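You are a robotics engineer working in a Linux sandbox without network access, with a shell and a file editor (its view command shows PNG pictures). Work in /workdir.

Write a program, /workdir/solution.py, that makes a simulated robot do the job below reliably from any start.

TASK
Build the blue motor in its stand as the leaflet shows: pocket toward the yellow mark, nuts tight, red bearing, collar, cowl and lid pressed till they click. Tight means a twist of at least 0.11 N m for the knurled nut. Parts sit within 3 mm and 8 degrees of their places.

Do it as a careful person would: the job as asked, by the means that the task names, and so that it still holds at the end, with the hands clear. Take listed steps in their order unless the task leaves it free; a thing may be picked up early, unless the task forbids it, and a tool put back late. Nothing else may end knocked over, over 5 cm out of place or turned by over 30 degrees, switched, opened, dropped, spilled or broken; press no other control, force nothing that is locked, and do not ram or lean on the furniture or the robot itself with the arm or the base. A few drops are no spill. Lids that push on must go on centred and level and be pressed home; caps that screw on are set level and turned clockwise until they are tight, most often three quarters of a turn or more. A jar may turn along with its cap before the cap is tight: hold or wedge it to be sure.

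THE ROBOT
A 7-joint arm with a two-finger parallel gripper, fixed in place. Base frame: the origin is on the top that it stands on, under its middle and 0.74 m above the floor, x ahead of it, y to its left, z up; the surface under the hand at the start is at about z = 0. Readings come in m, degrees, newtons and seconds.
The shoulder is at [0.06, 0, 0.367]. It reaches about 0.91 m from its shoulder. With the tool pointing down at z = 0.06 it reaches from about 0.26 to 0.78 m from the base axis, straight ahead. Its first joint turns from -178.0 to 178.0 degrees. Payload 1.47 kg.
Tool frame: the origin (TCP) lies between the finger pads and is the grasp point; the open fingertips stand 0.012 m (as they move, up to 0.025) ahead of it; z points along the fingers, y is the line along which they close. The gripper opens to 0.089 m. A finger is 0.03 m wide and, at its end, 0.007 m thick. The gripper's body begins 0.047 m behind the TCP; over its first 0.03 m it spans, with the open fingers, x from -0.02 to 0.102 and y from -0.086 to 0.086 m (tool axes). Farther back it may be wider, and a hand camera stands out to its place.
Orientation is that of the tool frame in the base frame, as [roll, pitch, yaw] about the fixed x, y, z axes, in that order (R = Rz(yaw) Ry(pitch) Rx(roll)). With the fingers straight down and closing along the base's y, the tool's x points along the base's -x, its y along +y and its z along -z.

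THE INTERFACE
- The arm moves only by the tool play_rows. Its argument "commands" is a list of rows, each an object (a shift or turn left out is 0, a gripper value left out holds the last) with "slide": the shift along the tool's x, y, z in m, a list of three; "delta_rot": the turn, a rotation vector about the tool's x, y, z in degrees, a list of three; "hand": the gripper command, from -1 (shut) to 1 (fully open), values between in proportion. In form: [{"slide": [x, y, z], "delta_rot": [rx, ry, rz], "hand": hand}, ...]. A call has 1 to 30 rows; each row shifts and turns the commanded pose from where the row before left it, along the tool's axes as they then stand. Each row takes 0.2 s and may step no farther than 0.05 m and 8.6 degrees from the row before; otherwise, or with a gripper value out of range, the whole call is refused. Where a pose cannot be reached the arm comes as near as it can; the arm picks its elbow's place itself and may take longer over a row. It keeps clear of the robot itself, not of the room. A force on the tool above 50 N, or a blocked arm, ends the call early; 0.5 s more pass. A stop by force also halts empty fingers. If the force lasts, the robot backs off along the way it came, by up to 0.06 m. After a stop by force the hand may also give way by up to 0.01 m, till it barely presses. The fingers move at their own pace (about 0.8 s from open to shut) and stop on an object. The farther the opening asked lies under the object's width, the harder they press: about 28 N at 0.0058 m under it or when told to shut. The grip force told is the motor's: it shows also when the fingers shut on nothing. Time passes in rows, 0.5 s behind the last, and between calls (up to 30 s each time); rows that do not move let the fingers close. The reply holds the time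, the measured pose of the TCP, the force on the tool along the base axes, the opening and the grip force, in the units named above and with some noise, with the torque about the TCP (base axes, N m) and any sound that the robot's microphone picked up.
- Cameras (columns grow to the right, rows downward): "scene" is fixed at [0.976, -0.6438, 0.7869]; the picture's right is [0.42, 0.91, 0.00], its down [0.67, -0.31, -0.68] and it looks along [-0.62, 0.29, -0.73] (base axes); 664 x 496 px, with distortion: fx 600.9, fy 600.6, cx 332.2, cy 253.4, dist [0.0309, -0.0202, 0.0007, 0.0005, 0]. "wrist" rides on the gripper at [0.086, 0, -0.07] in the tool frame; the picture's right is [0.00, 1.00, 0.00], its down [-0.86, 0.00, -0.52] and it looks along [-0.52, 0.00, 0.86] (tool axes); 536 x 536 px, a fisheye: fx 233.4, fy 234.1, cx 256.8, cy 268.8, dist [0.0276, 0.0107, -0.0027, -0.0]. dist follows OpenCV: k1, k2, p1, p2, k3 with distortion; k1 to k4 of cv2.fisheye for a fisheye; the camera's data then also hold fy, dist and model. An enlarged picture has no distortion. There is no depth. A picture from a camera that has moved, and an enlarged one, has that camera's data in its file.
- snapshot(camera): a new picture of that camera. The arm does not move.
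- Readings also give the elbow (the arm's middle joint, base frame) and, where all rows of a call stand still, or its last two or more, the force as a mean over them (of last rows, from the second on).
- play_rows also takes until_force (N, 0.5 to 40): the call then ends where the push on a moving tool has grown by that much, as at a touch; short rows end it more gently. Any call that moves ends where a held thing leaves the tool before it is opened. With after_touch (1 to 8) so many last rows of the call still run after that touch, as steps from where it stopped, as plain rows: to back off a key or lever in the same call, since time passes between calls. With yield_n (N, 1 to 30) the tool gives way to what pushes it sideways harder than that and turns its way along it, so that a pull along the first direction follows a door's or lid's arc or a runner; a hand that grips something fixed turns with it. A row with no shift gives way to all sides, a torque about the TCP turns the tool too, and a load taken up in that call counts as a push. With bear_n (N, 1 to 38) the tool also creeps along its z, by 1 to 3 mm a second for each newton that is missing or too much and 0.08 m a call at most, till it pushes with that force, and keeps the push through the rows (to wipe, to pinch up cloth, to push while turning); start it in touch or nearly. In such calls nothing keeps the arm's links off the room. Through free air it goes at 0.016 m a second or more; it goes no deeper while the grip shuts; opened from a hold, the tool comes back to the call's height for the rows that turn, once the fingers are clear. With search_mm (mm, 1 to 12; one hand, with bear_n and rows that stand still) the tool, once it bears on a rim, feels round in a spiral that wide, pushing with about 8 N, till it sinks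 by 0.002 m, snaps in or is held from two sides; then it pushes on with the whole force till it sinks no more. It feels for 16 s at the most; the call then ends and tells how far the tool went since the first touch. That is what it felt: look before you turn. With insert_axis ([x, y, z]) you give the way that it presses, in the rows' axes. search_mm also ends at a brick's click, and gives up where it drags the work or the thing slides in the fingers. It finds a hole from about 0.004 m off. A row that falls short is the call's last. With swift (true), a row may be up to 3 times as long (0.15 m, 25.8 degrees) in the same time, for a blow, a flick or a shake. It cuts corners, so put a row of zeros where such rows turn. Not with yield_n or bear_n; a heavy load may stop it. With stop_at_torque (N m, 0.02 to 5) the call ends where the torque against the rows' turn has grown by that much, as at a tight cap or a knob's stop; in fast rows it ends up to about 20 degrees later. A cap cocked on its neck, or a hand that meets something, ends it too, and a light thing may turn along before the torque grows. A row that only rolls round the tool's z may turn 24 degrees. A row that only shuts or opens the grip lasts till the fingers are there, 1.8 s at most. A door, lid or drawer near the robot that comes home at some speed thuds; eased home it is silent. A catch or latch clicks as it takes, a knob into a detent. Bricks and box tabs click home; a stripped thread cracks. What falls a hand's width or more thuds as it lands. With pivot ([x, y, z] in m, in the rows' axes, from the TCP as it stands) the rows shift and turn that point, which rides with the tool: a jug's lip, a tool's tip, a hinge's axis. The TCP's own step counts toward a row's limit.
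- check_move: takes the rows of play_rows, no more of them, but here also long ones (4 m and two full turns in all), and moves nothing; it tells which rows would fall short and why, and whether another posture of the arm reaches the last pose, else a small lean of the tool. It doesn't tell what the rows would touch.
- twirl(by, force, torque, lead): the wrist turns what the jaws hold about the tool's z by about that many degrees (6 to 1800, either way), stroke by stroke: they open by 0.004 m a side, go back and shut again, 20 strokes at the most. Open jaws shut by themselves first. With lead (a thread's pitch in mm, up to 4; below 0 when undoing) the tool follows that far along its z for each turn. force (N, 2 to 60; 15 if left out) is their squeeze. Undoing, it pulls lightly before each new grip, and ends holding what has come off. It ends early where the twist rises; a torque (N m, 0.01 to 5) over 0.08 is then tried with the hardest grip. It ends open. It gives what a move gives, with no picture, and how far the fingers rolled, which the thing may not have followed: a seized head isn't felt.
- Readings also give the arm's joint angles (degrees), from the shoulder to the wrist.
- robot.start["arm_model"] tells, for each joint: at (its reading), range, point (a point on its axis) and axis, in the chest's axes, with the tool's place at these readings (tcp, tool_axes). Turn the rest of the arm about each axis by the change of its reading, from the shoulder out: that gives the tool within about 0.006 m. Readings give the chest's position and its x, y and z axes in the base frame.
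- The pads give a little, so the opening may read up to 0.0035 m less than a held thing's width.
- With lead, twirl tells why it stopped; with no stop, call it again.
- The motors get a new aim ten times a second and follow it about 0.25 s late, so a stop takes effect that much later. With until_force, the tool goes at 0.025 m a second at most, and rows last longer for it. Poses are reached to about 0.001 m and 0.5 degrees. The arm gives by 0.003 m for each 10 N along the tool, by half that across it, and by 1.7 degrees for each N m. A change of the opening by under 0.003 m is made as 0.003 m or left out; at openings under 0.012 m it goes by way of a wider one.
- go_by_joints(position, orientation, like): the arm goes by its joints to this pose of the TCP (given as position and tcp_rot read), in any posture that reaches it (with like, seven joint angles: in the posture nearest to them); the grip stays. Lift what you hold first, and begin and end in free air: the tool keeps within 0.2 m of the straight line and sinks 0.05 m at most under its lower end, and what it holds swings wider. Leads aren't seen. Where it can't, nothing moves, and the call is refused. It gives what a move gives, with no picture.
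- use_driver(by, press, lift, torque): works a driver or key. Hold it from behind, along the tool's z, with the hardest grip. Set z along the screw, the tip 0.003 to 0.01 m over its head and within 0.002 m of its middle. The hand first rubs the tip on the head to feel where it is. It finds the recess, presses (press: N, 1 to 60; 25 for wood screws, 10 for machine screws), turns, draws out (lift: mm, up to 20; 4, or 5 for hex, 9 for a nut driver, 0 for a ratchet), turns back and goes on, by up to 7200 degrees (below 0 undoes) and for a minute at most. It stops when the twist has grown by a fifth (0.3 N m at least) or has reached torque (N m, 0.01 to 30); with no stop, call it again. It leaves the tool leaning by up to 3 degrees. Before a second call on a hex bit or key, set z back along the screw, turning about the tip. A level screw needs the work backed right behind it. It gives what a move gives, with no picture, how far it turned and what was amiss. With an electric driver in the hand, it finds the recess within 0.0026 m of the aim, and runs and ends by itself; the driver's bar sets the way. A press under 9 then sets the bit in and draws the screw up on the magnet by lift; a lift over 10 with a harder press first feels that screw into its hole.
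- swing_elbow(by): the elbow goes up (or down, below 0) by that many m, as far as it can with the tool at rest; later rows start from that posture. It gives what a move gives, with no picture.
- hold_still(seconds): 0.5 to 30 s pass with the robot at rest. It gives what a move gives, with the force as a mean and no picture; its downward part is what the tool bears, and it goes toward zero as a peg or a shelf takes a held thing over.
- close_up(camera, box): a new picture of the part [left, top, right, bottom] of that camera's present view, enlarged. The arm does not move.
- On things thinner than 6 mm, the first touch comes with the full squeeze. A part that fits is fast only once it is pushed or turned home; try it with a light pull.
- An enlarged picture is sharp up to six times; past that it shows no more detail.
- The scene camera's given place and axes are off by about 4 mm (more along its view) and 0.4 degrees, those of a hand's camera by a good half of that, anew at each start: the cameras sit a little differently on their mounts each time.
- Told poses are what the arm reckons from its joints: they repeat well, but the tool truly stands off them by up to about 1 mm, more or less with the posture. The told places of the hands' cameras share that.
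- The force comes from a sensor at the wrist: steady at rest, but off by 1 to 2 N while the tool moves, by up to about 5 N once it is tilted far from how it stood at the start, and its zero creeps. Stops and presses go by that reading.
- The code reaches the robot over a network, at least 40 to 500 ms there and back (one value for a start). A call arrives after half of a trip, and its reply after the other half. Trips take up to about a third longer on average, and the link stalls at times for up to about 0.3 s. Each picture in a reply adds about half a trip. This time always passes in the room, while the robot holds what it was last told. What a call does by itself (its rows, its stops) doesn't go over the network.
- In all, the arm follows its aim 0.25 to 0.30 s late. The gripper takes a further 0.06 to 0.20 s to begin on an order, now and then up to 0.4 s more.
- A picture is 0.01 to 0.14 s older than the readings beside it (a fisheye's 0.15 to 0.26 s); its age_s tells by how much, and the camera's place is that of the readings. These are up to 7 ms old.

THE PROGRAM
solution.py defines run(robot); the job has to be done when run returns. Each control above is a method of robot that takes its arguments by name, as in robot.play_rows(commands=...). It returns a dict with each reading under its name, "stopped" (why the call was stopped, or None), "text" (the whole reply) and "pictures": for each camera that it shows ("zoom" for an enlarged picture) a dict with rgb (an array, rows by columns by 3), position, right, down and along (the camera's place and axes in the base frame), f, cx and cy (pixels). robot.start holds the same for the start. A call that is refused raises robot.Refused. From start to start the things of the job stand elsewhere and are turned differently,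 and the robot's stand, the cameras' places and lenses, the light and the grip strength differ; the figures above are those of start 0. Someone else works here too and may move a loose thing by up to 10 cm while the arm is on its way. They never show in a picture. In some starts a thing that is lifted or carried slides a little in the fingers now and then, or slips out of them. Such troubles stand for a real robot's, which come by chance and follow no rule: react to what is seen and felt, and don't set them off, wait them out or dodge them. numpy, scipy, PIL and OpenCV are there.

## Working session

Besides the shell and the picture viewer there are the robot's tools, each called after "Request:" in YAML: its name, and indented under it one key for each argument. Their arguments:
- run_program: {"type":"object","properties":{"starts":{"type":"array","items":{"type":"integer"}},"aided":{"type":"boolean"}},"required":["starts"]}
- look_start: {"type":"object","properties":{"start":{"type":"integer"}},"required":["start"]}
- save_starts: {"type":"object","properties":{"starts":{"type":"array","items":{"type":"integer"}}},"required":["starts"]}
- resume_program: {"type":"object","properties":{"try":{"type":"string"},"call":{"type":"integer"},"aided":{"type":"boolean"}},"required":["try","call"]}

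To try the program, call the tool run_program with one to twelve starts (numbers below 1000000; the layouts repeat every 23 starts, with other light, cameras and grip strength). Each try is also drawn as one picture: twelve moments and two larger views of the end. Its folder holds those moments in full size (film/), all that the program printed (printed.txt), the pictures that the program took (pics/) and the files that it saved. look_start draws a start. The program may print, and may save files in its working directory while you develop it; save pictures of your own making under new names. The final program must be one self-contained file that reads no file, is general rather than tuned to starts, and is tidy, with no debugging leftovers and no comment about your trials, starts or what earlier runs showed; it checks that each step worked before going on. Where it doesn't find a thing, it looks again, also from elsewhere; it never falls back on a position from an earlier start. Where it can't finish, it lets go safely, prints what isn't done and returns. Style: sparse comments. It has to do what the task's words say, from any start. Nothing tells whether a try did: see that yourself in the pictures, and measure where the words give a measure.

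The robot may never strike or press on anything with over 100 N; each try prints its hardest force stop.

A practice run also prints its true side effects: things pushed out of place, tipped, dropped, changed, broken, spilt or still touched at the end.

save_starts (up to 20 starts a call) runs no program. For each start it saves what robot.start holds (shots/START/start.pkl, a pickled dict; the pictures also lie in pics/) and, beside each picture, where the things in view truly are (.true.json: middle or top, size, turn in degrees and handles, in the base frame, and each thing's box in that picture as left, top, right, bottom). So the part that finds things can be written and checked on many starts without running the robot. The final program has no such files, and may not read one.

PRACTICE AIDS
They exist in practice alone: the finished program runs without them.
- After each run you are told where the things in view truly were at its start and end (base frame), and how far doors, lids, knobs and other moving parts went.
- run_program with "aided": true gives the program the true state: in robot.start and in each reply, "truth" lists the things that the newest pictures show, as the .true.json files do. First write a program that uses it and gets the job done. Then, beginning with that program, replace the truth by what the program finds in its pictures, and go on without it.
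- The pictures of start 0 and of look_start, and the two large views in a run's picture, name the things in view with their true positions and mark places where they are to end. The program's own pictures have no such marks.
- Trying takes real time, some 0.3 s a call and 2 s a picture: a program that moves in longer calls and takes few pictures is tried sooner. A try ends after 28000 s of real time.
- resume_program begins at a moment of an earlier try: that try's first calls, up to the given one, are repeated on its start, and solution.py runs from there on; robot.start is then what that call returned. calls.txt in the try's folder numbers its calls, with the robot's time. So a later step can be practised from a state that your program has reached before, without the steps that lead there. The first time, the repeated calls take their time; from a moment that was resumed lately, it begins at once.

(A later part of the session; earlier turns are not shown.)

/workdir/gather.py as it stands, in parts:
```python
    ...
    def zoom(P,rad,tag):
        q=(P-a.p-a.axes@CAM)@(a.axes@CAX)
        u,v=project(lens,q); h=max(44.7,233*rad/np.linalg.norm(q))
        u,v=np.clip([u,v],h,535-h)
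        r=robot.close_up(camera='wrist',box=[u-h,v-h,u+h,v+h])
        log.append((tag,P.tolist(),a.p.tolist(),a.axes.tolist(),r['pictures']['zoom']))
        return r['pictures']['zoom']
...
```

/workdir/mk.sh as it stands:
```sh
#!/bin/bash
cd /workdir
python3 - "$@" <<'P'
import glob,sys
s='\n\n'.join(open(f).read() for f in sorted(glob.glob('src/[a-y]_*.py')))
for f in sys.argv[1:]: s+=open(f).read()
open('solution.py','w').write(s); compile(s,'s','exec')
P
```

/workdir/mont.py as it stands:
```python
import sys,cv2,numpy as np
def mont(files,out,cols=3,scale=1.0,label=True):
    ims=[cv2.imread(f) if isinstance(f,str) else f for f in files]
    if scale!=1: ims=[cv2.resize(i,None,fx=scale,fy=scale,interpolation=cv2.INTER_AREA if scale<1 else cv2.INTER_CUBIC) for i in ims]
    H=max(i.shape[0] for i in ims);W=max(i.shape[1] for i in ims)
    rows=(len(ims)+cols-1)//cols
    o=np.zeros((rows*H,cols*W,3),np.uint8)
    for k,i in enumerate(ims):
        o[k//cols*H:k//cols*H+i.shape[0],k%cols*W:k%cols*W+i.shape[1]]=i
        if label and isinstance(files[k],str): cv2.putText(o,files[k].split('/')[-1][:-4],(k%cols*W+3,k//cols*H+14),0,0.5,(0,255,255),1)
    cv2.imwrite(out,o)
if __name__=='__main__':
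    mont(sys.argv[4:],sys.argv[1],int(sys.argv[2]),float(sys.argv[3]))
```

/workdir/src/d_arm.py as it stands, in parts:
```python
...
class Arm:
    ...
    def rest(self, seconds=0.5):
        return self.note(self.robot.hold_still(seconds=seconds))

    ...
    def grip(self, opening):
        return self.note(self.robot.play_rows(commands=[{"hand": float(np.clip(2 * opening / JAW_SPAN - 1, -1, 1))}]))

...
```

Request:
resume_program:
  try: "019_start0"
  call: 120
  aided: true

```text
start 0: the program ran to its end; ended at 257 s after 40 calls; force stops 0; side effects: none; picture: runs/020_start0/film.png
truly, at the start (base frame, m): drive end shield middle [0.232, -0.139, 0.04], turned 130.0 degrees; blue motor stator middle [0.117, -0.186, 0.025], turned -27.0 degrees; cage rotor middle [0.388, -0.349, 0.064], turned -56.0 degrees; bearing spacer middle [0.622, -0.367, 0.004], turned -162.0 degrees; green sealed bearing middle [0.708, -0.28, 0.004], turned 99.0 degrees; fan end shield middle [0.7, -0.354, 0.009], turned -89.0 degrees; cooling fan middle [0.468, -0.056, 0.006], turned -32.0 degrees; little yellow capacitor middle [0.503, -0.25, 0.022], turned 134.0 degrees; red sealed bearing middle [0.46, -0.371, 0.004], turned -106.0 degrees; knurled nut middle [0.487, -0.313, 0.007], turned -172.0 degrees; knurled nut middle [0.277, -0.411, 0.007], turned 16.0 degrees; knurled nut middle [0.532, -0.424, 0.007], turned -74.0 degrees; knurled nut middle [0.141, -0.415, 0.007], turned -118.0 degrees; fan collar middle [0.323, -0.165, 0.004], turned 43.0 degrees; blue fan cowl middle [0.571, -0.299, 0.018], turned -66.0 degrees; pocket lid middle [0.285, -0.31, 0.009], turned 15.0 degrees
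truly, at the end (base frame, m): drive end shield middle [0.252, -0.181, 0.04], turned -180.0 degrees; blue motor stator middle [0.151, -0.3, 0.025], turned -29.0 degrees; cage rotor middle [0.388, -0.349, 0.064], turned -56.0 degrees; bearing spacer middle [0.622, -0.367, 0.004], turned -162.0 degrees; green sealed bearing middle [0.708, -0.28, 0.004], turned 99.0 degrees; fan end shield middle [0.685, -0.134, 0.009], turned -72.0 degrees; cooling fan middle [0.468, -0.056, 0.006], turned -32.0 degrees; little yellow capacitor middle [0.503, -0.25, 0.022], turned 134.0 degrees; red sealed bearing middle [0.46, -0.371, 0.004], turned -106.0 degrees; knurled nut middle [0.487, -0.313, 0.007], turned -172.0 degrees; knurled nut middle [0.277, -0.411, 0.007], turned 16.0 degrees; knurled nut middle [0.532, -0.424, 0.007], turned -74.0 degrees; knurled nut middle [0.141, -0.415, 0.007], turned -118.0 degrees; fan collar middle [0.355, -0.104, 0.004], turned 55.0 degrees; blue fan cowl middle [0.571, -0.299, 0.018], turned -66.0 degrees; pocket lid middle [0.285, -0.31, 0.009], turned 15.0 degrees
0 0.083 w 79.5 27.7 [0.1, -0.4, -1.0] [  1.1   0.3 -34.1] 0 130.0 
1 0.093 w 79.5 27.9 [-0.1, -0.4, -1.2] [  0.4   0.  -33.8] 0 130.0 
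2 0.102 w 79.5 27.9 [-0.1, 0.1, -1.2] [  1.1  -0.4 -33.4] 0 130.0 
3 0.112 w 79.5 28.0 [0.3, 0.1, -1.0] [  1.5  -0.5 -33. ] 0 130.0 
4 0.121 w 79.5 28.4 [0.3, 0.0, -1.3] [  0.7  -0.4 -33.5] 0 130.0 
5 0.132 w 79.5 27.8 [0.2, -0.4, -0.8] [  1.1  -0.4 -33.5] 0 130.0 
6 0.142 w 79.5 27.3 [0.1, -0.1, -0.6] [  0.2   0.3 -33.6] 0 130.0 
7 0.151 w 79.5 27.4 [-0.9, 0.4, -1.0] [  1.1  -0.2 -33.3] 0 130.0 
8 0.161 w 79.5 27.2 [-0.1, -0.1, -1.2] [  0.4  -0.6 -33.8] 0 130.0 
9 0.171 w 79.5 27.7 [0.0, 0.4, -0.5] [  0.6  -0.5 -33.2] 0 130.0 
10 0.181 w 79.5 27.6 [-0.1, -0.4, -1.2] [  0.6   0.6 -33.4] 0 130.0 
11 0.191 w 79.5 27.6 [0.0, -0.1, -1.4] [  1.1   0.1 -33.9] 0 130.0 
12 0.201 w 79.5 27.2 [0.1, 0.0, -1.3] [  0.   -0.4 -33.5] 0 130.0 
13 0.210 w 79.5 27.4 [-0.2, 0.2, -1.4] [  0.   -0.7 -33.5] 0 130.0 
14 0.210 w 79.5 28.6 [-0.1, 0.2, -1.4] [  0.1   0.4 -33.9] 0 130.0 
15 0.210 w 79.5 27.9 [-0.2, -0.2, -0.9] [ -0.2  -0.1 -34. ] 0 130.0 
16 0.209 w 79.5 28.3 [-0.2, -0.2, -1.1] [  0.1   0.4 -33.4] 0 130.0 
17 0.209 w 79.5 27.4 [0.4, -0.2, -1.1] [  0.7   0.8 -34.1] 0 130.0 
18 0.208 w 79.5 28.1 [0.0, -0.1, -1.0] [  0.3   0.2 -33.5] 0 130.0 
19 0.208 w 62.4 1.8 [0.3, -0.2, 0.2] [ -47.7   -5.2 -168.4] 0 -180.0 stopped in row 1: the held thing left the tool; the commanded pose is now the measured one
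```

```bash
cd /workdir && cat > pics.py <<'E'
import sys,glob,json,cv2,re
from mont import mont
def zooms(run):
    """call number -> picture file"""
    calls=[l.split() for l in open(f'{run}/calls.txt')]; n=[int(c[0]) for c in calls if c[3]=='close_up']
    return dict(zip(n,sorted(glob.glob(f'{run}/pics/*zoom.png'),key=lambda f:int(re.findall(r'(\d+)_zoom',f)[0]))))
if __name__=='__main__':
    ims=[]
    for a in sys.argv[3:]:
        r,s,c=a.split(':'); Z=zooms(f'runs/{int(r):03d}_start{s}'); lo,hi=(c.split('-')*2)[:2]
        for n in Z:
            if int(lo)<=n<=int(hi):
                im=cv2.imread(Z[n]); cv2.putText(im,f'{s}:{n}',(4,22),0,0.8,(0,255,255),2); ims.append(im)
    mont(ims,'v/a.png',int(sys.argv[1]),float(sys.argv[2]))
E
sed -n '151,173p' runs/019_start4/calls.txt | tr '\n' ';'; python3 pics.py 5 0.7 19:4:151-173 19:6:50-68
```

```text
151 203.1 s play_rows;152 204.3 s hold_still;153 204.4 s close_up;154 204.6 s close_up;155 207.7 s play_rows;156 209.2 s play_rows;157 210.6 s play_rows;158 211.7 s hold_still;159 211.8 s close_up;160 212.7 s play_rows;161 213.6 s play_rows;162 216.8 s play_rows;163 218.2 s play_rows;164 219.3 s hold_still;165 220.5 s play_rows;166 222.9 s play_rows;167 224.0 s hold_still;168 224.1 s close_up;169 224.2 s close_up;170 226.3 s play_rows;171 227.4 s hold_still;172 227.4 s close_up;173 227.6 s close_up;
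```

View /workdir/v/a.png

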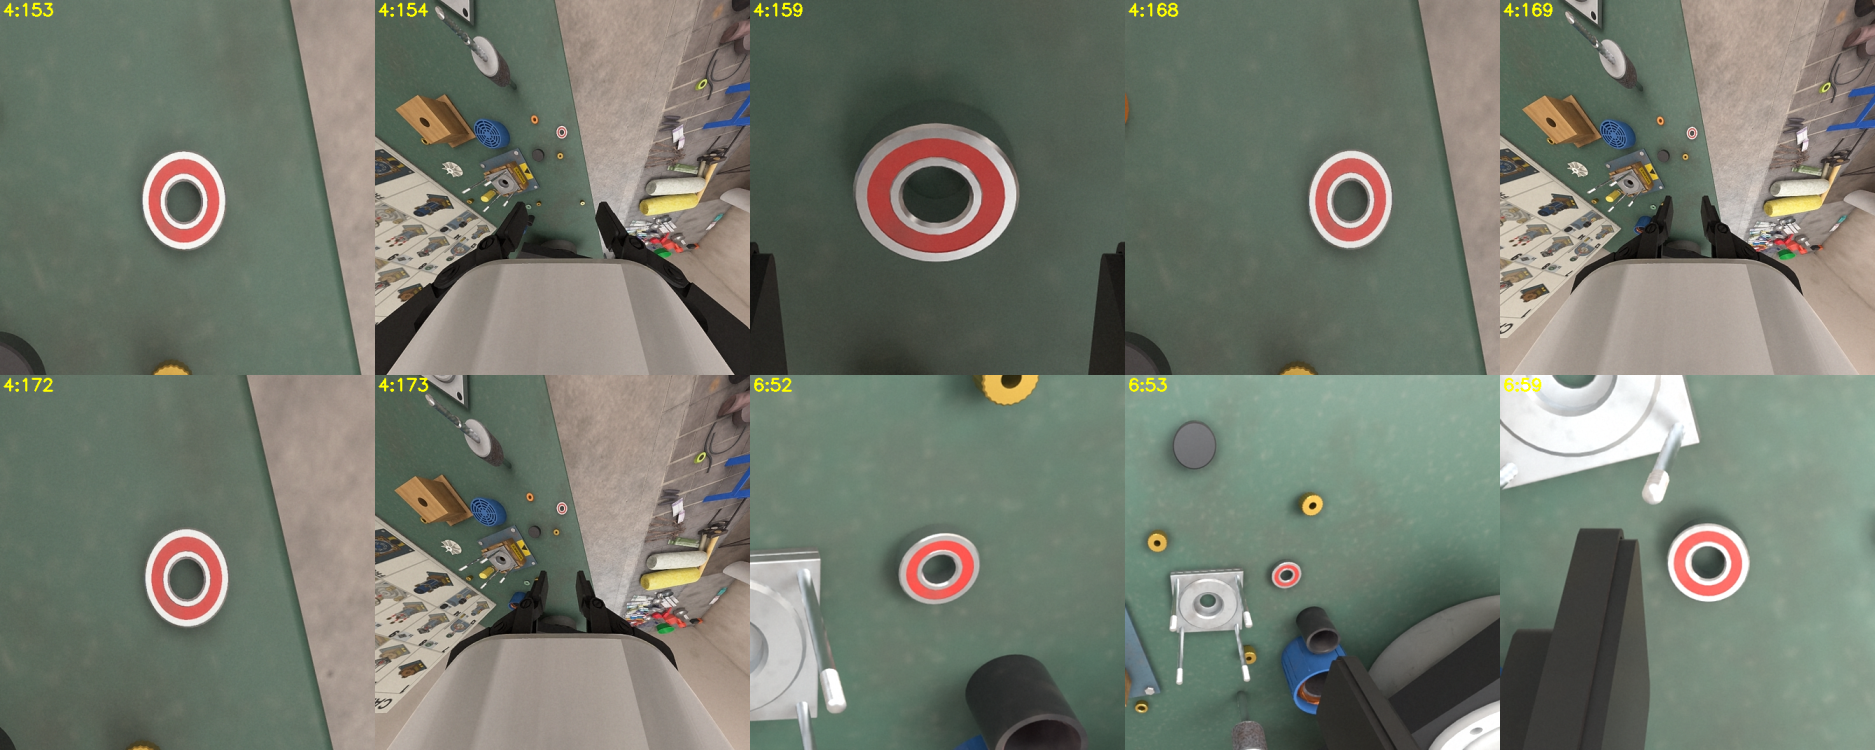

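```bash
cd /workdir && cat > exp3.py <<'E'


def run(robot):
    a=Arm(robot)
    def say(k):
        r=robot.close_up(camera='wrist',box=[200,250,320,370])
        t=[t for t in r['truth'] if t['name']=='red sealed bearing'][0]
        print(k,a.p,'w %.1f'%(a.opening*1e3),a.reply['grip_force'],a.reply['ft_force'],t['centre'],np.round((t['centre']-a.p)@a.axes*1000,1),t['tilt'],t['yaw'],a.reply['stopped'] or '')
    say('start')
    a.grip(0); say('shut'); a.rest(); say('rest')
    r=robot.check_move(commands=[{'slide':[0,0,-0.1]},{'slide':[0.3,0,0]},{'slide':[-0.3,0,0],'delta_rot':[0,0,30]}]); print({k:v for k,v in r.items() if k not in('truth','pictures')})
    r=robot.check_move(commands=[{'slide':[0,0,-0.1]}]); print({k:v for k,v in r.items() if k not in('truth','pictures')})
E
./mk.sh exp3.py
```

```text
(no output)
```

Request:
resume_program:
  try: "019_start4"
  call: 162
  aided: true

```text
start 4: the program ran to its end; ended at 220 s after 7 calls; force stops 0; side effects: motor bearing big is still touched; picture: runs/021_start4/film.png
truly, at the start (base frame, m): drive end shield middle [0.422, 0.187, 0.04], turned 160.0 degrees; blue motor stator middle [0.183, 0.248, 0.025], turned 51.0 degrees; cage rotor middle [0.734, 0.526, 0.064], turned -83.0 degrees; bearing spacer middle [0.54, 0.534, 0.004], turned 85.0 degrees; green sealed bearing middle [0.269, 0.254, 0.004], turned -140.0 degrees; fan end shield middle [0.644, 0.469, 0.009], turned 179.0 degrees; cooling fan middle [0.314, 0.498, 0.006], turned 146.0 degrees; little yellow capacitor middle [0.278, 0.385, 0.022], turned 82.0 degrees; red sealed bearing middle [0.547, 0.248, 0.004], turned 107.0 degrees; knurled nut middle [0.205, 0.452, 0.007], turned 121.0 degrees;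 knurled nut middle [0.383, 0.081, 0.007], turned -142.0 degrees; knurled nut middle [0.497, 0.228, 0.007], turned 65.0 degrees; knurled nut middle [0.307, 0.224, 0.007], turned -168.0 degrees; fan collar middle [0.599, 0.577, 0.004], turned -119.0 degrees; blue fan cowl middle [0.471, 0.389, 0.018], turned 69.0 degrees; pocket lid middle [0.472, 0.281, 0.009], turned -168.0 degrees
truly, at the end (base frame, m): drive end shield middle [0.372, 0.336, 0.08], turned -135.0 degrees; blue motor stator middle [0.183, 0.248, 0.025], turned 51.0 degrees; cage rotor middle [0.574, 0.368, 0.064], turned -86.0 degrees; bearing spacer middle [0.373, 0.549, 0.004], turned 97.0 degrees; green sealed bearing middle [0.269, 0.254, 0.004], turned -140.0 degrees; fan end shield middle [0.644, 0.469, 0.009], turned 179.0 degrees; cooling fan middle [0.314, 0.498, 0.006], turned 146.0 degrees; little yellow capacitor middle [0.278, 0.385, 0.022], turned 82.0 degrees; red sealed bearing middle [0.552, 0.239, 0.004], turned 104.0 degrees; knurled nut middle [0.205, 0.452, 0.007], turned 121.0 degrees; knurled nut middle [0.307, 0.224, 0.007], turned -168.0 degrees; fan collar middle [0.541, 0.314, 0.004], turned -133.0 degrees; blue fan cowl middle [0.471, 0.389, 0.018], turned 69.0 degrees; pocket lid middle [0.472, 0.281, 0.009], turned -168.0 degrees; rotor rest middle [0.442, 0.491, 0.024], turned 45.0 degrees
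start [0.5488 0.2476 0.0297] w 38.8 0.0 [0.6, -0.2, 0.4] [0.547, 0.248, 0.004] [-1.4 -1.2 25.7] 0 107.0 
shut [0.5489 0.2477 0.0316] w 0.0 22.4 [-0.9, -0.2, 5.1] [0.552, 0.239, 0.004] [-1.2  9.2 27.6] 0 104.0 
rest [0.5489 0.2477 0.0316] w 0.0 23.0 [-0.9, -0.3, 5.0] [0.552, 0.239, 0.004] [-1.2  9.2 27.6] 0 104.0 
{'stopped': None, 'text': 'would fall short: row 2, 3 (row 2: the arm is stretched; short by 0.123 m and 0.0 degrees; another posture of the arm reaches the last pose)', 'would fall short': 'row 2, 3 (row 2: the arm is stretched; short by 0.123 m and 0.0 degrees; another posture of the arm reaches the last pose)'}
{'stopped': None, 'text': 'every row is in reach', 'every row is in reach': ''}
```

```bash
cd /workdir && python3 pics.py 5 0.7 19:3:232-238 19:5:261-267 19:4:330-335 19:4:230-258 19:2:305-307; grep -E '^\[(23|24|25|32|33)[0-9]\]' runs/019_start4/log.txt | cut -c1-200
```

```text
[242] lift stator True [-197.3   86.5    0. ] plain roll -7 w 62.1 [-0.   0.  54.6] 
[246]   in hand [ -0.5  -0.3 154.8] w 62.1 place [-0.6 -0.5 49. ] TRUE [ -4. -16. 180.] z[0.155, 0.205] tilt0 yaw36.0
[248]   bear 8 yield_n foot [ 0.4 -0.6 48.7] w 62.1 [-0.93, -0.16, 1.72]
[258]   locate stator [ 0.7 -0.7 49. ] yaw -9.2 q 0.76 TRUE [ -3.3 -16.8  74. ] z[0.049, 0.099] tilt0 yaw36.0
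[258] DONE stator t 344
[325]   bear 5 yield_n foot [ 1.7 -0.6 90.4] w 14.8 [0.1, 0.06, 0.8]
[335]   locate spacer [-0.5 -7.5 99.7] yaw -44.7 q 0.28 TRUE [ 0.1 -0.5 94. ] z[0.09, 0.097] tilt0 yaw80.0
```

View /workdir/v/a.png

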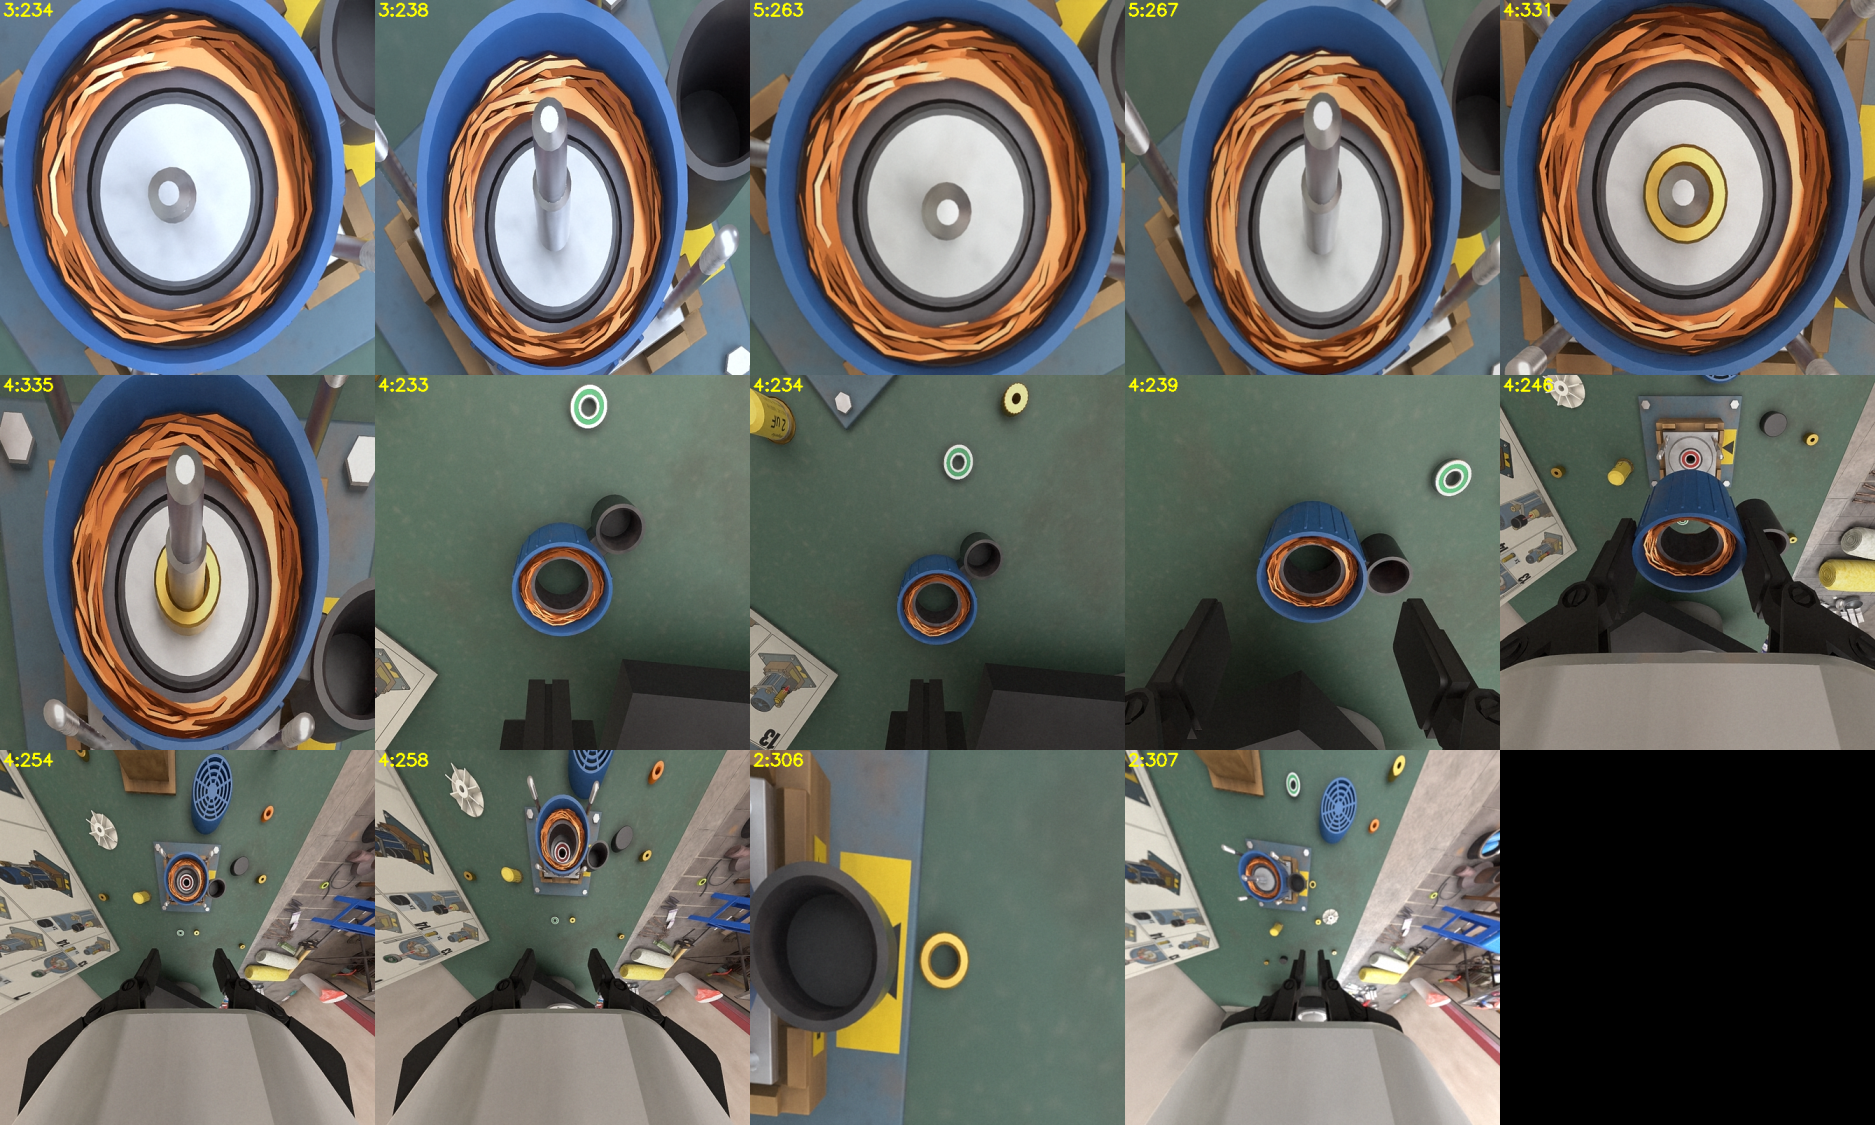

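```bash
cd /workdir && cat > exp3.py <<'E'


def run(robot):
    a=Arm(robot)
    def say(r): print(r['position'],r['tcp_rot'],r['stopped'],[l[:200] for l in r['text'].split('\n') if not l.startswith(('time','position','tcp_rot','ft_force','moment','grip_','joint','elbow','chest','truth'))])
    for _ in range(1): say(robot.play_rows(commands=[{'slide':[-0.04,0,0]}]*12))
    say(robot.play_rows(commands=[{'slide':[0.04,0,0]}]*1))
    say(robot.play_rows(commands=[{'slide':[0.04,0,0]}]*5))
E
./mk.sh exp3.py
```

```text
(no output)
```

Request:
resume_program:
  try: "019_start0"
  call: 1

```text
start 0: the program ran to its end; ended at 11 s after 3 calls; force stops 0; side effects: none; picture: runs/022_start0/film.png
truly, at the start (base frame, m): drive end shield middle [0.232, -0.139, 0.04], turned 130.0 degrees; blue motor stator middle [0.117, -0.186, 0.025], turned -27.0 degrees; cage rotor middle [0.388, -0.349, 0.064], turned -56.0 degrees; bearing spacer middle [0.622, -0.367, 0.004], turned -162.0 degrees; green sealed bearing middle [0.708, -0.28, 0.004], turned 99.0 degrees; fan end shield middle [0.7, -0.354, 0.009], turned -89.0 degrees; cooling fan middle [0.468, -0.056, 0.006], turned -32.0 degrees; little yellow capacitor middle [0.503, -0.25, 0.022], turned 134.0 degrees; red sealed bearing middle [0.46, -0.371, 0.004], turned -106.0 degrees; knurled nut middle [0.487, -0.313, 0.007], turned -172.0 degrees; knurled nut middle [0.277, -0.411, 0.007], turned 16.0 degrees; knurled nut middle [0.532, -0.424, 0.007], turned -74.0 degrees; knurled nut middle [0.141, -0.415, 0.007], turned -118.0 degrees; fan collar middle [0.323, -0.165, 0.004], turned 43.0 degrees; blue fan cowl middle [0.571, -0.299, 0.018], turned -66.0 degrees; pocket lid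 middle [0.285, -0.31, 0.009], turned 15.0 degrees
truly, at the end (base frame, m): drive end shield middle [0.232, -0.139, 0.04], turned 130.0 degrees; blue motor stator middle [0.117, -0.186, 0.025], turned -27.0 degrees; cage rotor middle [0.388, -0.349, 0.064], turned -56.0 degrees; bearing spacer middle [0.622, -0.367, 0.004], turned -162.0 degrees; green sealed bearing middle [0.708, -0.28, 0.004], turned 99.0 degrees; fan end shield middle [0.7, -0.354, 0.009], turned -89.0 degrees; cooling fan middle [0.468, -0.056, 0.006], turned -32.0 degrees; little yellow capacitor middle [0.503, -0.25, 0.022], turned 134.0 degrees; red sealed bearing middle [0.46, -0.371, 0.004], turned -106.0 degrees; knurled nut middle [0.487, -0.313, 0.007], turned -172.0 degrees; knurled nut middle [0.277, -0.411, 0.007], turned 16.0 degrees; knurled nut middle [0.532, -0.424, 0.007], turned -74.0 degrees; knurled nut middle [0.141, -0.415, 0.007], turned -118.0 degrees; fan collar middle [0.323, -0.165, 0.004], turned 43.0 degrees; blue fan cowl middle [0.571, -0.299, 0.018], turned -66.0 degrees; pocket lid middle [0.285, -0.31, 0.009], turned 15.0 degrees
[0.1264, -0.0451, 0.3596] [179.8, -0.3, -34.0] None ["out of reach, approached as far as the arm can: row 6 (row 6: the arm would meet the robot's body; short by 0.005 m and 0.0 degrees)"]
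[0.1593, -0.067, 0.36] [179.8, 0.3, -34.0] None []
[0.3262, -0.178, 0.3599] [179.8, 0.2, -33.9] None []
```

```bash
cd /workdir && wc -l src/*.py && cat mk.sh && cat src/a_head.py src/b_view.py src/c_edges.py src/d_arm.py
```

```text
   44 src/a_head.py
   95 src/b_view.py
   86 src/c_edges.py
  131 src/d_arm.py
  102 src/e_parts.py
   78 src/f_eye.py
  122 src/g_grasp.py
  100 src/h_find.py
  261 src/i_bench.py
  158 src/j_job.py
 1177 total
#!/bin/bash
cd /workdir
python3 - "$@" <<'P'
import glob,sys
s='\n\n'.join(open(f).read() for f in sorted(glob.glob('src/[a-y]_*.py')))
for f in sys.argv[1:]: s+=open(f).read()
open('solution.py','w').write(s); compile(s,'s','exec')
P
"""Builds the capacitor motor of the leaflet in its stand.

Lengths are in metres and angles in degrees, except in the part drawings, which are in millimetres.
"""
import re
from dataclasses import dataclass
from functools import cache

import cv2
import numpy as np
from scipy.optimize import least_squares
from scipy.spatial.transform import Rotation

MM = 0.001
UP = np.array([0.0, 0.0, 1.0])


def turn(axis, degrees):
    c, s = np.cos(np.radians(degrees)), np.sin(np.radians(degrees))
    i, j = {"x": (1, 2), "y": (2, 0), "z": (0, 1)}[axis]
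    m = np.eye(3)
    m[i, i] = m[j, j] = c
    m[i, j], m[j, i] = -s, s
    return m


def wrap(degrees, period=360.0):
    return (degrees + period / 2) % period - period / 2


def toward(degrees):
    return np.array([np.cos(np.radians(degrees)), np.sin(np.radians(degrees)), 0.0])


def bearing(v):
    return float(np.degrees(np.arctan2(v[1], v[0])))


def at_height(p, z):
    return np.array([p[0], p[1], z], float)


def apart(a, b):
    return float(np.hypot(a[0] - b[0], a[1] - b[1]))
BENCH_GREEN = np.array([101.0, 122.0, 109.0])


def colour_gain(rgb):
    """Gain that gives the green bench top its reference colour."""
    px = cv2.blur(rgb, (3, 3)).reshape(-1, 3).astype(float)
    r, g, b = px.T
    green = px[(g > 1.04 * r) & (g > b) & (g > 40) & (g < 1.9 * r) & (g < 1.6 * b)]
    return BENCH_GREEN / np.median(green, axis=0) if len(green) > 500 else np.ones(3)


class View:
    """A picture with its camera. mount holds the camera's true shift and turn, in its own axes."""

    def __init__(self, picture, gain, mount=np.zeros(6)):
        self.picture = picture
        self.rgb = np.minimum(picture["rgb"] * gain, 255 * gain.min()).astype(np.float32)
        self.set_mount(mount)

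    def set_mount(self, mount):
        told = np.array([self.picture[k] for k in ("right", "down", "along")], float).T
        self.origin = self.picture["position"] + told @ mount[:3]
        self.axes = told @ Rotation.from_rotvec(mount[3:]).as_matrix()

    def project(self, points):
        return project(self.picture, (np.asarray(points) - self.origin) @ self.axes)

    def sample(self, uv):
        uv = np.clip(uv, -10, 1e4).astype(np.float32)
        return cv2.remap(self.rgb, uv[..., 0], uv[..., 1], cv2.INTER_LINEAR)

    def holds(self, uv, border=2):
        h, w = self.rgb.shape[:2]
        return (uv[..., 0] > border) & (uv[..., 0] < w - 1 - border) & (uv[..., 1] > border) & (uv[..., 1] < h - 1 - border)

    def plan(self, grid, z):
        """The picture as seen from straight above, true for things at height z."""
        return self.sample(self.project(grid.points(z)))


def project(lens, q):
    x, y, z = np.moveaxis(q, -1, 0)
    if lens.get("model") == "fisheye":
        r = np.hypot(x, y) + 1e-12
        t = np.arctan2(r, z)
        t = t * np.polyval([*lens["dist"][::-1], 1], t * t)
        x, y = x / r * t, y / r * t
    else:
        x, y = x / np.maximum(z, 1e-3), y / np.maximum(z, 1e-3)
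        if lens.get("model") == "radial":
            k1, k2, _, _, k3 = lens["dist"]
            grow = np.polyval([k3, k2, k1, 1], np.minimum(x * x + y * y, 1.0))
            x, y = x * grow, y * grow
    return np.stack([lens["f"] * x + lens["cx"], lens.get("fy", lens["f"]) * y + lens["cy"]], -1)


class Grid:
    """A level raster round a middle, turned by yaw."""

    def __init__(self, middle, half_x, half_y, cell, yaw=0.0):
        self.cell = cell
        x, y = np.meshgrid(*(np.arange(-round(h / cell), round(h / cell) + 1) * cell for h in (half_x, half_y)))
        self.xy = np.stack([x, y], -1) @ turn("z", yaw)[:2, :2].T + np.asarray(middle)[:2]

    def points(self, z):
        return np.dstack([self.xy, np.full(self.xy.shape[:2], z)])

    def ring_mean(self, image, inner, outer):
        n = int(outer / self.cell + 1)
        r = np.hypot(*np.mgrid[-n:n + 1, -n:n + 1]) * self.cell
        kernel = np.clip((outer - r) / self.cell + 0.5, 0, 1)
        if inner > 0:
            kernel *= np.clip((r - inner) / self.cell + 0.5, 0, 1)
        return cv2.filter2D(image.astype(np.float32), -1, np.float32(kernel / kernel.sum()))

    def peaks(self, score, floor, spacing, count=8):
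        score, found = score.copy(), []
        while len(found) < count and score.max() > floor:
            i = np.unravel_index(score.argmax(), score.shape)
            found.append((float(score[i]), self.xy[i].copy()))
            score[np.linalg.norm(self.xy - self.xy[i], axis=-1) < spacing] = -np.inf
        return found


def stitched(views, grid):
    """Views from one place as one picture that looks straight down; later ones cover earlier ones."""
    points = grid.points(0.0)
    rgb = np.zeros(points.shape, np.float32)
    for view in views:
        uv = view.project(points)
        rgb = np.where(view.holds(uv)[..., None], view.sample(uv), rgb)
    origin = views[0].origin
    right, down = (points[0, 1] - points[0, 0]) / grid.cell, (points[1, 0] - points[0, 0]) / grid.cell
    cx, cy = (origin - points[0, 0]) @ np.array([right, down]).T / grid.cell
    return View(dict(rgb=rgb, position=origin, right=right, down=down, along=-UP, f=origin[2] / grid.cell, cx=cx, cy=cy), np.ones(3))
# How the colour inside an edge differs from that outside; ANY takes each kind of change.
ANY = (0.0, 0.0, 0.0)
LIGHT, DARK = (0.58, 0.58, 0.58), (-0.58, -0.58, -0.58)
RED, GREEN, BLUE = (0.82, -0.41, -0.41), (-0.82, 0.41, -0.41), (-0.71, 0.0, 0.71)
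YELLOW, BRASS, WARM = (0.6, 0.45, -0.66), (0.75, 0.6, -0.2), (0.9, 0.3, -0.3)


def less(tone):
    return tuple(-c for c in tone)


def circle(r, z, tone, x=0.0, y=0.0, count=60):
    """Edges are rows of place, outward direction and tone."""
    out = np.array([toward(a) for a in np.linspace(0, 360, count, endpoint=False)])
    return np.hstack([(r * out + [x, y, z]) * MM, out, np.tile(tone, (len(out), 1))])


def side(x, y0, y1, z, tone, turns=(0, 90, 180, 270)):
    y = np.linspace(y0, y1, int(abs(y1 - y0) / 2) + 2)
    return np.array([[*turn("z", a) @ [x * MM, v * MM, z * MM], *toward(a), *tone] for a in turns for v in y])


def corners(offset):
    return [(offset, offset), (-offset, offset), (-offset, -offset), (offset, -offset)]


def placed(edges, p, axes):
    return np.hstack([edges[:, :3] @ axes.T + p, edges[:, 3:6] @ axes.T, edges[:, 6:]])


def contrast(change, tone):
    signed = (change * tone).sum(-1)
    return np.where(np.any(tone != 0, -1), signed, np.linalg.norm(change, axis=-1))


def edge_strength(view, edges, gap=0.5 * MM):
    inner, outer = (view.project(edges[..., :3] + s * gap * edges[..., 3:6]) for s in (-1, 1))
    change = contrast(view.sample(inner) - view.sample(outer), edges[..., 6:])
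    return (np.tanh(change / 30) * view.holds(inner)).mean(-1)


def find_edges(view, edges, reach):
    """For each edge point: the picture's edge next to it, its normal per mm, and whether there is one."""
    p, out = edges[:, :3], edges[:, 3:6]
    uv = view.project(p)
    along = view.project(p + MM * np.cross(UP, out)) - uv
    along /= np.linalg.norm(along, axis=1, keepdims=True)
    normal = along[:, ::-1] * [1, -1]
    per_mm = ((view.project(p + MM * out) - uv) * normal).sum(1, keepdims=True)
    normal *= np.sign(per_mm)
    per_mm = np.abs(per_mm)
    half = max(2.5, reach / MM * np.median(per_mm))
    s = np.arange(-int(2 * half) - 6, int(2 * half) + 7) / 2
    lines = uv[:, None] + s[:, None] * normal[:, None]
    profile = sum(view.sample(lines + k * along[:, None]) for k in (-2, 0, 2)) / 3
    profile = cv2.GaussianBlur(profile, (7, 1), 1.5)
    change = contrast(profile[:, :-4] - profile[:, 4:], edges[:, None, 6:])
    s = s[2:-2]
    crest = (change[:, 1:-1] >= change[:, :-2]) & (change[:, 1:-1] > change[:, 2:]) & (np.abs(s[1:-1]) <= half)
    merit = crest * np.sqrt(np.maximum(change[:, 1:-1], 0)) * np.exp(-0.5 * (s[1:-1] / half) ** 2)
    i, rows = merit.argmax(1) + 1, np.arange(len(p))
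    a, b, c = change[rows, i - 1], change[rows, i], change[rows, i + 1]
    offset = s[i] + 0.25 * (a - c) / np.minimum(a - 2 * b + c, -1e-6)
    good = (merit.max(1) > 0) & (b > 5) & view.holds(uv, half + 3)
    return uv + offset[:, None] * normal, normal / per_mm, good


def fit_edges(scene, start, reaches=(1.5, 0.8, 0.5), prior=None):
    """Moves the numbers that scene() turns into (view, edges) pairs till the edges lie on the pictures'.

    Gives the numbers and the share of edge points that were found in place.
    """
    x = np.array(start, float)
    for reach in reaches:
        found = [find_edges(view, edges, reach * MM) for view, edges in scene(x)]

        def misses(x):
            return np.concatenate([(((view.project(edges[:, :3]) - uv) * normal).sum(1))[good]
                                   for (view, edges), (uv, normal, good) in zip(scene(x), found)])

        if len(misses(x)) < 8:
            return x, 0.0
        held = (lambda x: (x - start) * prior) if prior is not None else (lambda x: [])
        x = least_squares(lambda x: np.r_[misses(x), held(x)], x, loss="cauchy", f_scale=0.2 * reach,
                          x_scale="jac", max_nfev=15).x
    return x, float((np.abs(misses(x)) < 0.35).sum() / sum(len(good) for _, _, good in found))
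SHOULDER = np.array([0.06, 0.0, 0.367])
JAW_SPAN = 0.0888
FLIP = np.diag([1.0, -1.0, -1.0])


def azimuth(p):
    return bearing(np.asarray(p)[:2] - SHOULDER[:2])


def tip_reach(opening):
    """How far the fingertips stand ahead of the TCP: they swing on 55 mm links."""
    return np.sqrt(0.055 ** 2 - (opening / 2 - 0.009) ** 2) - 0.030


@dataclass
class Pose:
    """The TCP at p, the camera's side toward heading, the fingers tilted toward heading."""
    p: np.ndarray
    heading: float
    tilt: float = 0.0

    @property
    def axes(self):
        return turn("z", self.heading) @ FLIP @ turn("y", self.tilt)

    @property
    def roll(self):
        """About the angle of the last joint."""
        return wrap(self.heading - azimuth(self.p))

    def shifted(self, by):
        return Pose(self.p + by, self.heading, self.tilt)

    def at(self, z):
        return Pose(at_height(self.p, z), self.heading, self.tilt)

    def way_to(self, goal, step=0.04):
        """Poses on the way to goal; long ways bend round the base, and the last joint never passes its end."""
        length = np.linalg.norm(goal.p - self.p)
        swing = azimuth(goal.p) - azimuth(self.p)
        spin = swing + goal.roll - self.roll
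        n = int(max(length * 1.1 / step, np.hypot(spin, goal.tilt - self.tilt) / 8)) + 1
        poses = []
        for t in np.arange(1, n + 1) / n:
            p = self.p + t * (goal.p - self.p)
            if abs(swing) > 15:
                r = (1 - t) * apart(self.p, SHOULDER) + t * apart(goal.p, SHOULDER)
                p = at_height(SHOULDER + r * toward(azimuth(self.p) + t * swing), p[2])
            poses.append(Pose(p, self.heading + t * spin, self.tilt + t * (goal.tilt - self.tilt)))
        return poses


class Arm:
    def __init__(self, robot):
        self.robot = robot
        self.clicks = 0
        self.note(robot.start, lost_aim=True)

    def note(self, reply, lost_aim=False):
        self.reply = reply
        self.p = np.array(reply["position"])
        self.axes = Rotation.from_euler("xyz", reply["tcp_rot"], degrees=True).as_matrix()
        self.opening = reply["grip_width"]
        self.clicks += bool(re.search("heard:.*(snap|click)", reply["text"]))
        if lost_aim or reply["stopped"]:
            self.aim = (self.p, self.axes)
        return reply

    @property
    def pose(self):
        heading = bearing(self.axes[:, 1]) + 90
        return Pose(self.p, heading, np.degrees(np.arctan2(self.axes[2, 0], -self.axes[2, 2])))

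    def follow(self, poses, opening=None, **options):
        for first in range(0, len(poses), 28):
            rows = []
            for pose in poses[first:first + 28]:
                p, axes = self.aim
                rows.append({"slide": (axes.T @ (pose.p - p)).tolist(),
                             "delta_rot": Rotation.from_matrix(axes.T @ pose.axes).as_rotvec(degrees=True).tolist()})
                self.aim = (pose.p, pose.axes)
            if opening is not None:
                rows[0]["hand"] = 2 * opening / JAW_SPAN - 1
            if self.note(self.robot.play_rows(commands=rows, **options))["stopped"]:
                return False
        return True

    def move(self, *goals, step=0.04, **options):
        poses = [self.pose]
        for goal in goals:
            poses += poses[-1].way_to(goal, step)
        return self.follow(poses[1:], **options)

    @property
    def tips(self):
        return self.p + tip_reach(self.opening) * self.axes[:, 2]

    def settle(self):
        """In free air the reading tells where the robot's own aim lies, to within its steps."""
        p, axes = self.aim
        twist = Rotation.from_matrix(axes.T @ self.axes).as_rotvec()
        shift = self.p - p
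        self.aim = (p + shift * (1.0 if np.linalg.norm(shift) > 1.2 * MM else 0.3),
                    axes @ Rotation.from_rotvec(twist * (1.0 if np.linalg.norm(twist) > 0.012 else 0.3)).as_matrix())

    def rest(self, seconds=0.5):
        return self.note(self.robot.hold_still(seconds=seconds))

    def elbow_out(self):
        return float(np.cross(toward(azimuth(self.p)), np.array(self.reply["elbow"]) - SHOULDER)[2])

    def raise_elbow(self):
        if abs(self.elbow_out()) > 0.05:
            self.note(self.robot.swing_elbow(by=0.2), lost_aim=True)

    def grip(self, opening):
        return self.note(self.robot.play_rows(commands=[{"hand": float(np.clip(2 * opening / JAW_SPAN - 1, -1, 1))}]))

    def bear(self, force, seconds, **options):
        """Pushes straight down with that force."""
        rows = [{"slide": [0, 0, 0]}] * round(seconds / 0.2)
        return self.note(self.robot.play_rows(commands=rows, bear_n=force, **options), lost_aim=True)

    def twirl(self, **options):
        return self.note(self.robot.twirl(**options), lost_aim=True)

    def unwind(self):
        """Turns the last joint back to its middle."""
        pose, by = self.pose, self.reply["joint angles"][6]
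        n = int(abs(by) / 8) + 1
        return self.follow([Pose(pose.p, pose.heading + by * (k + 1) / n) for k in range(n)])
```

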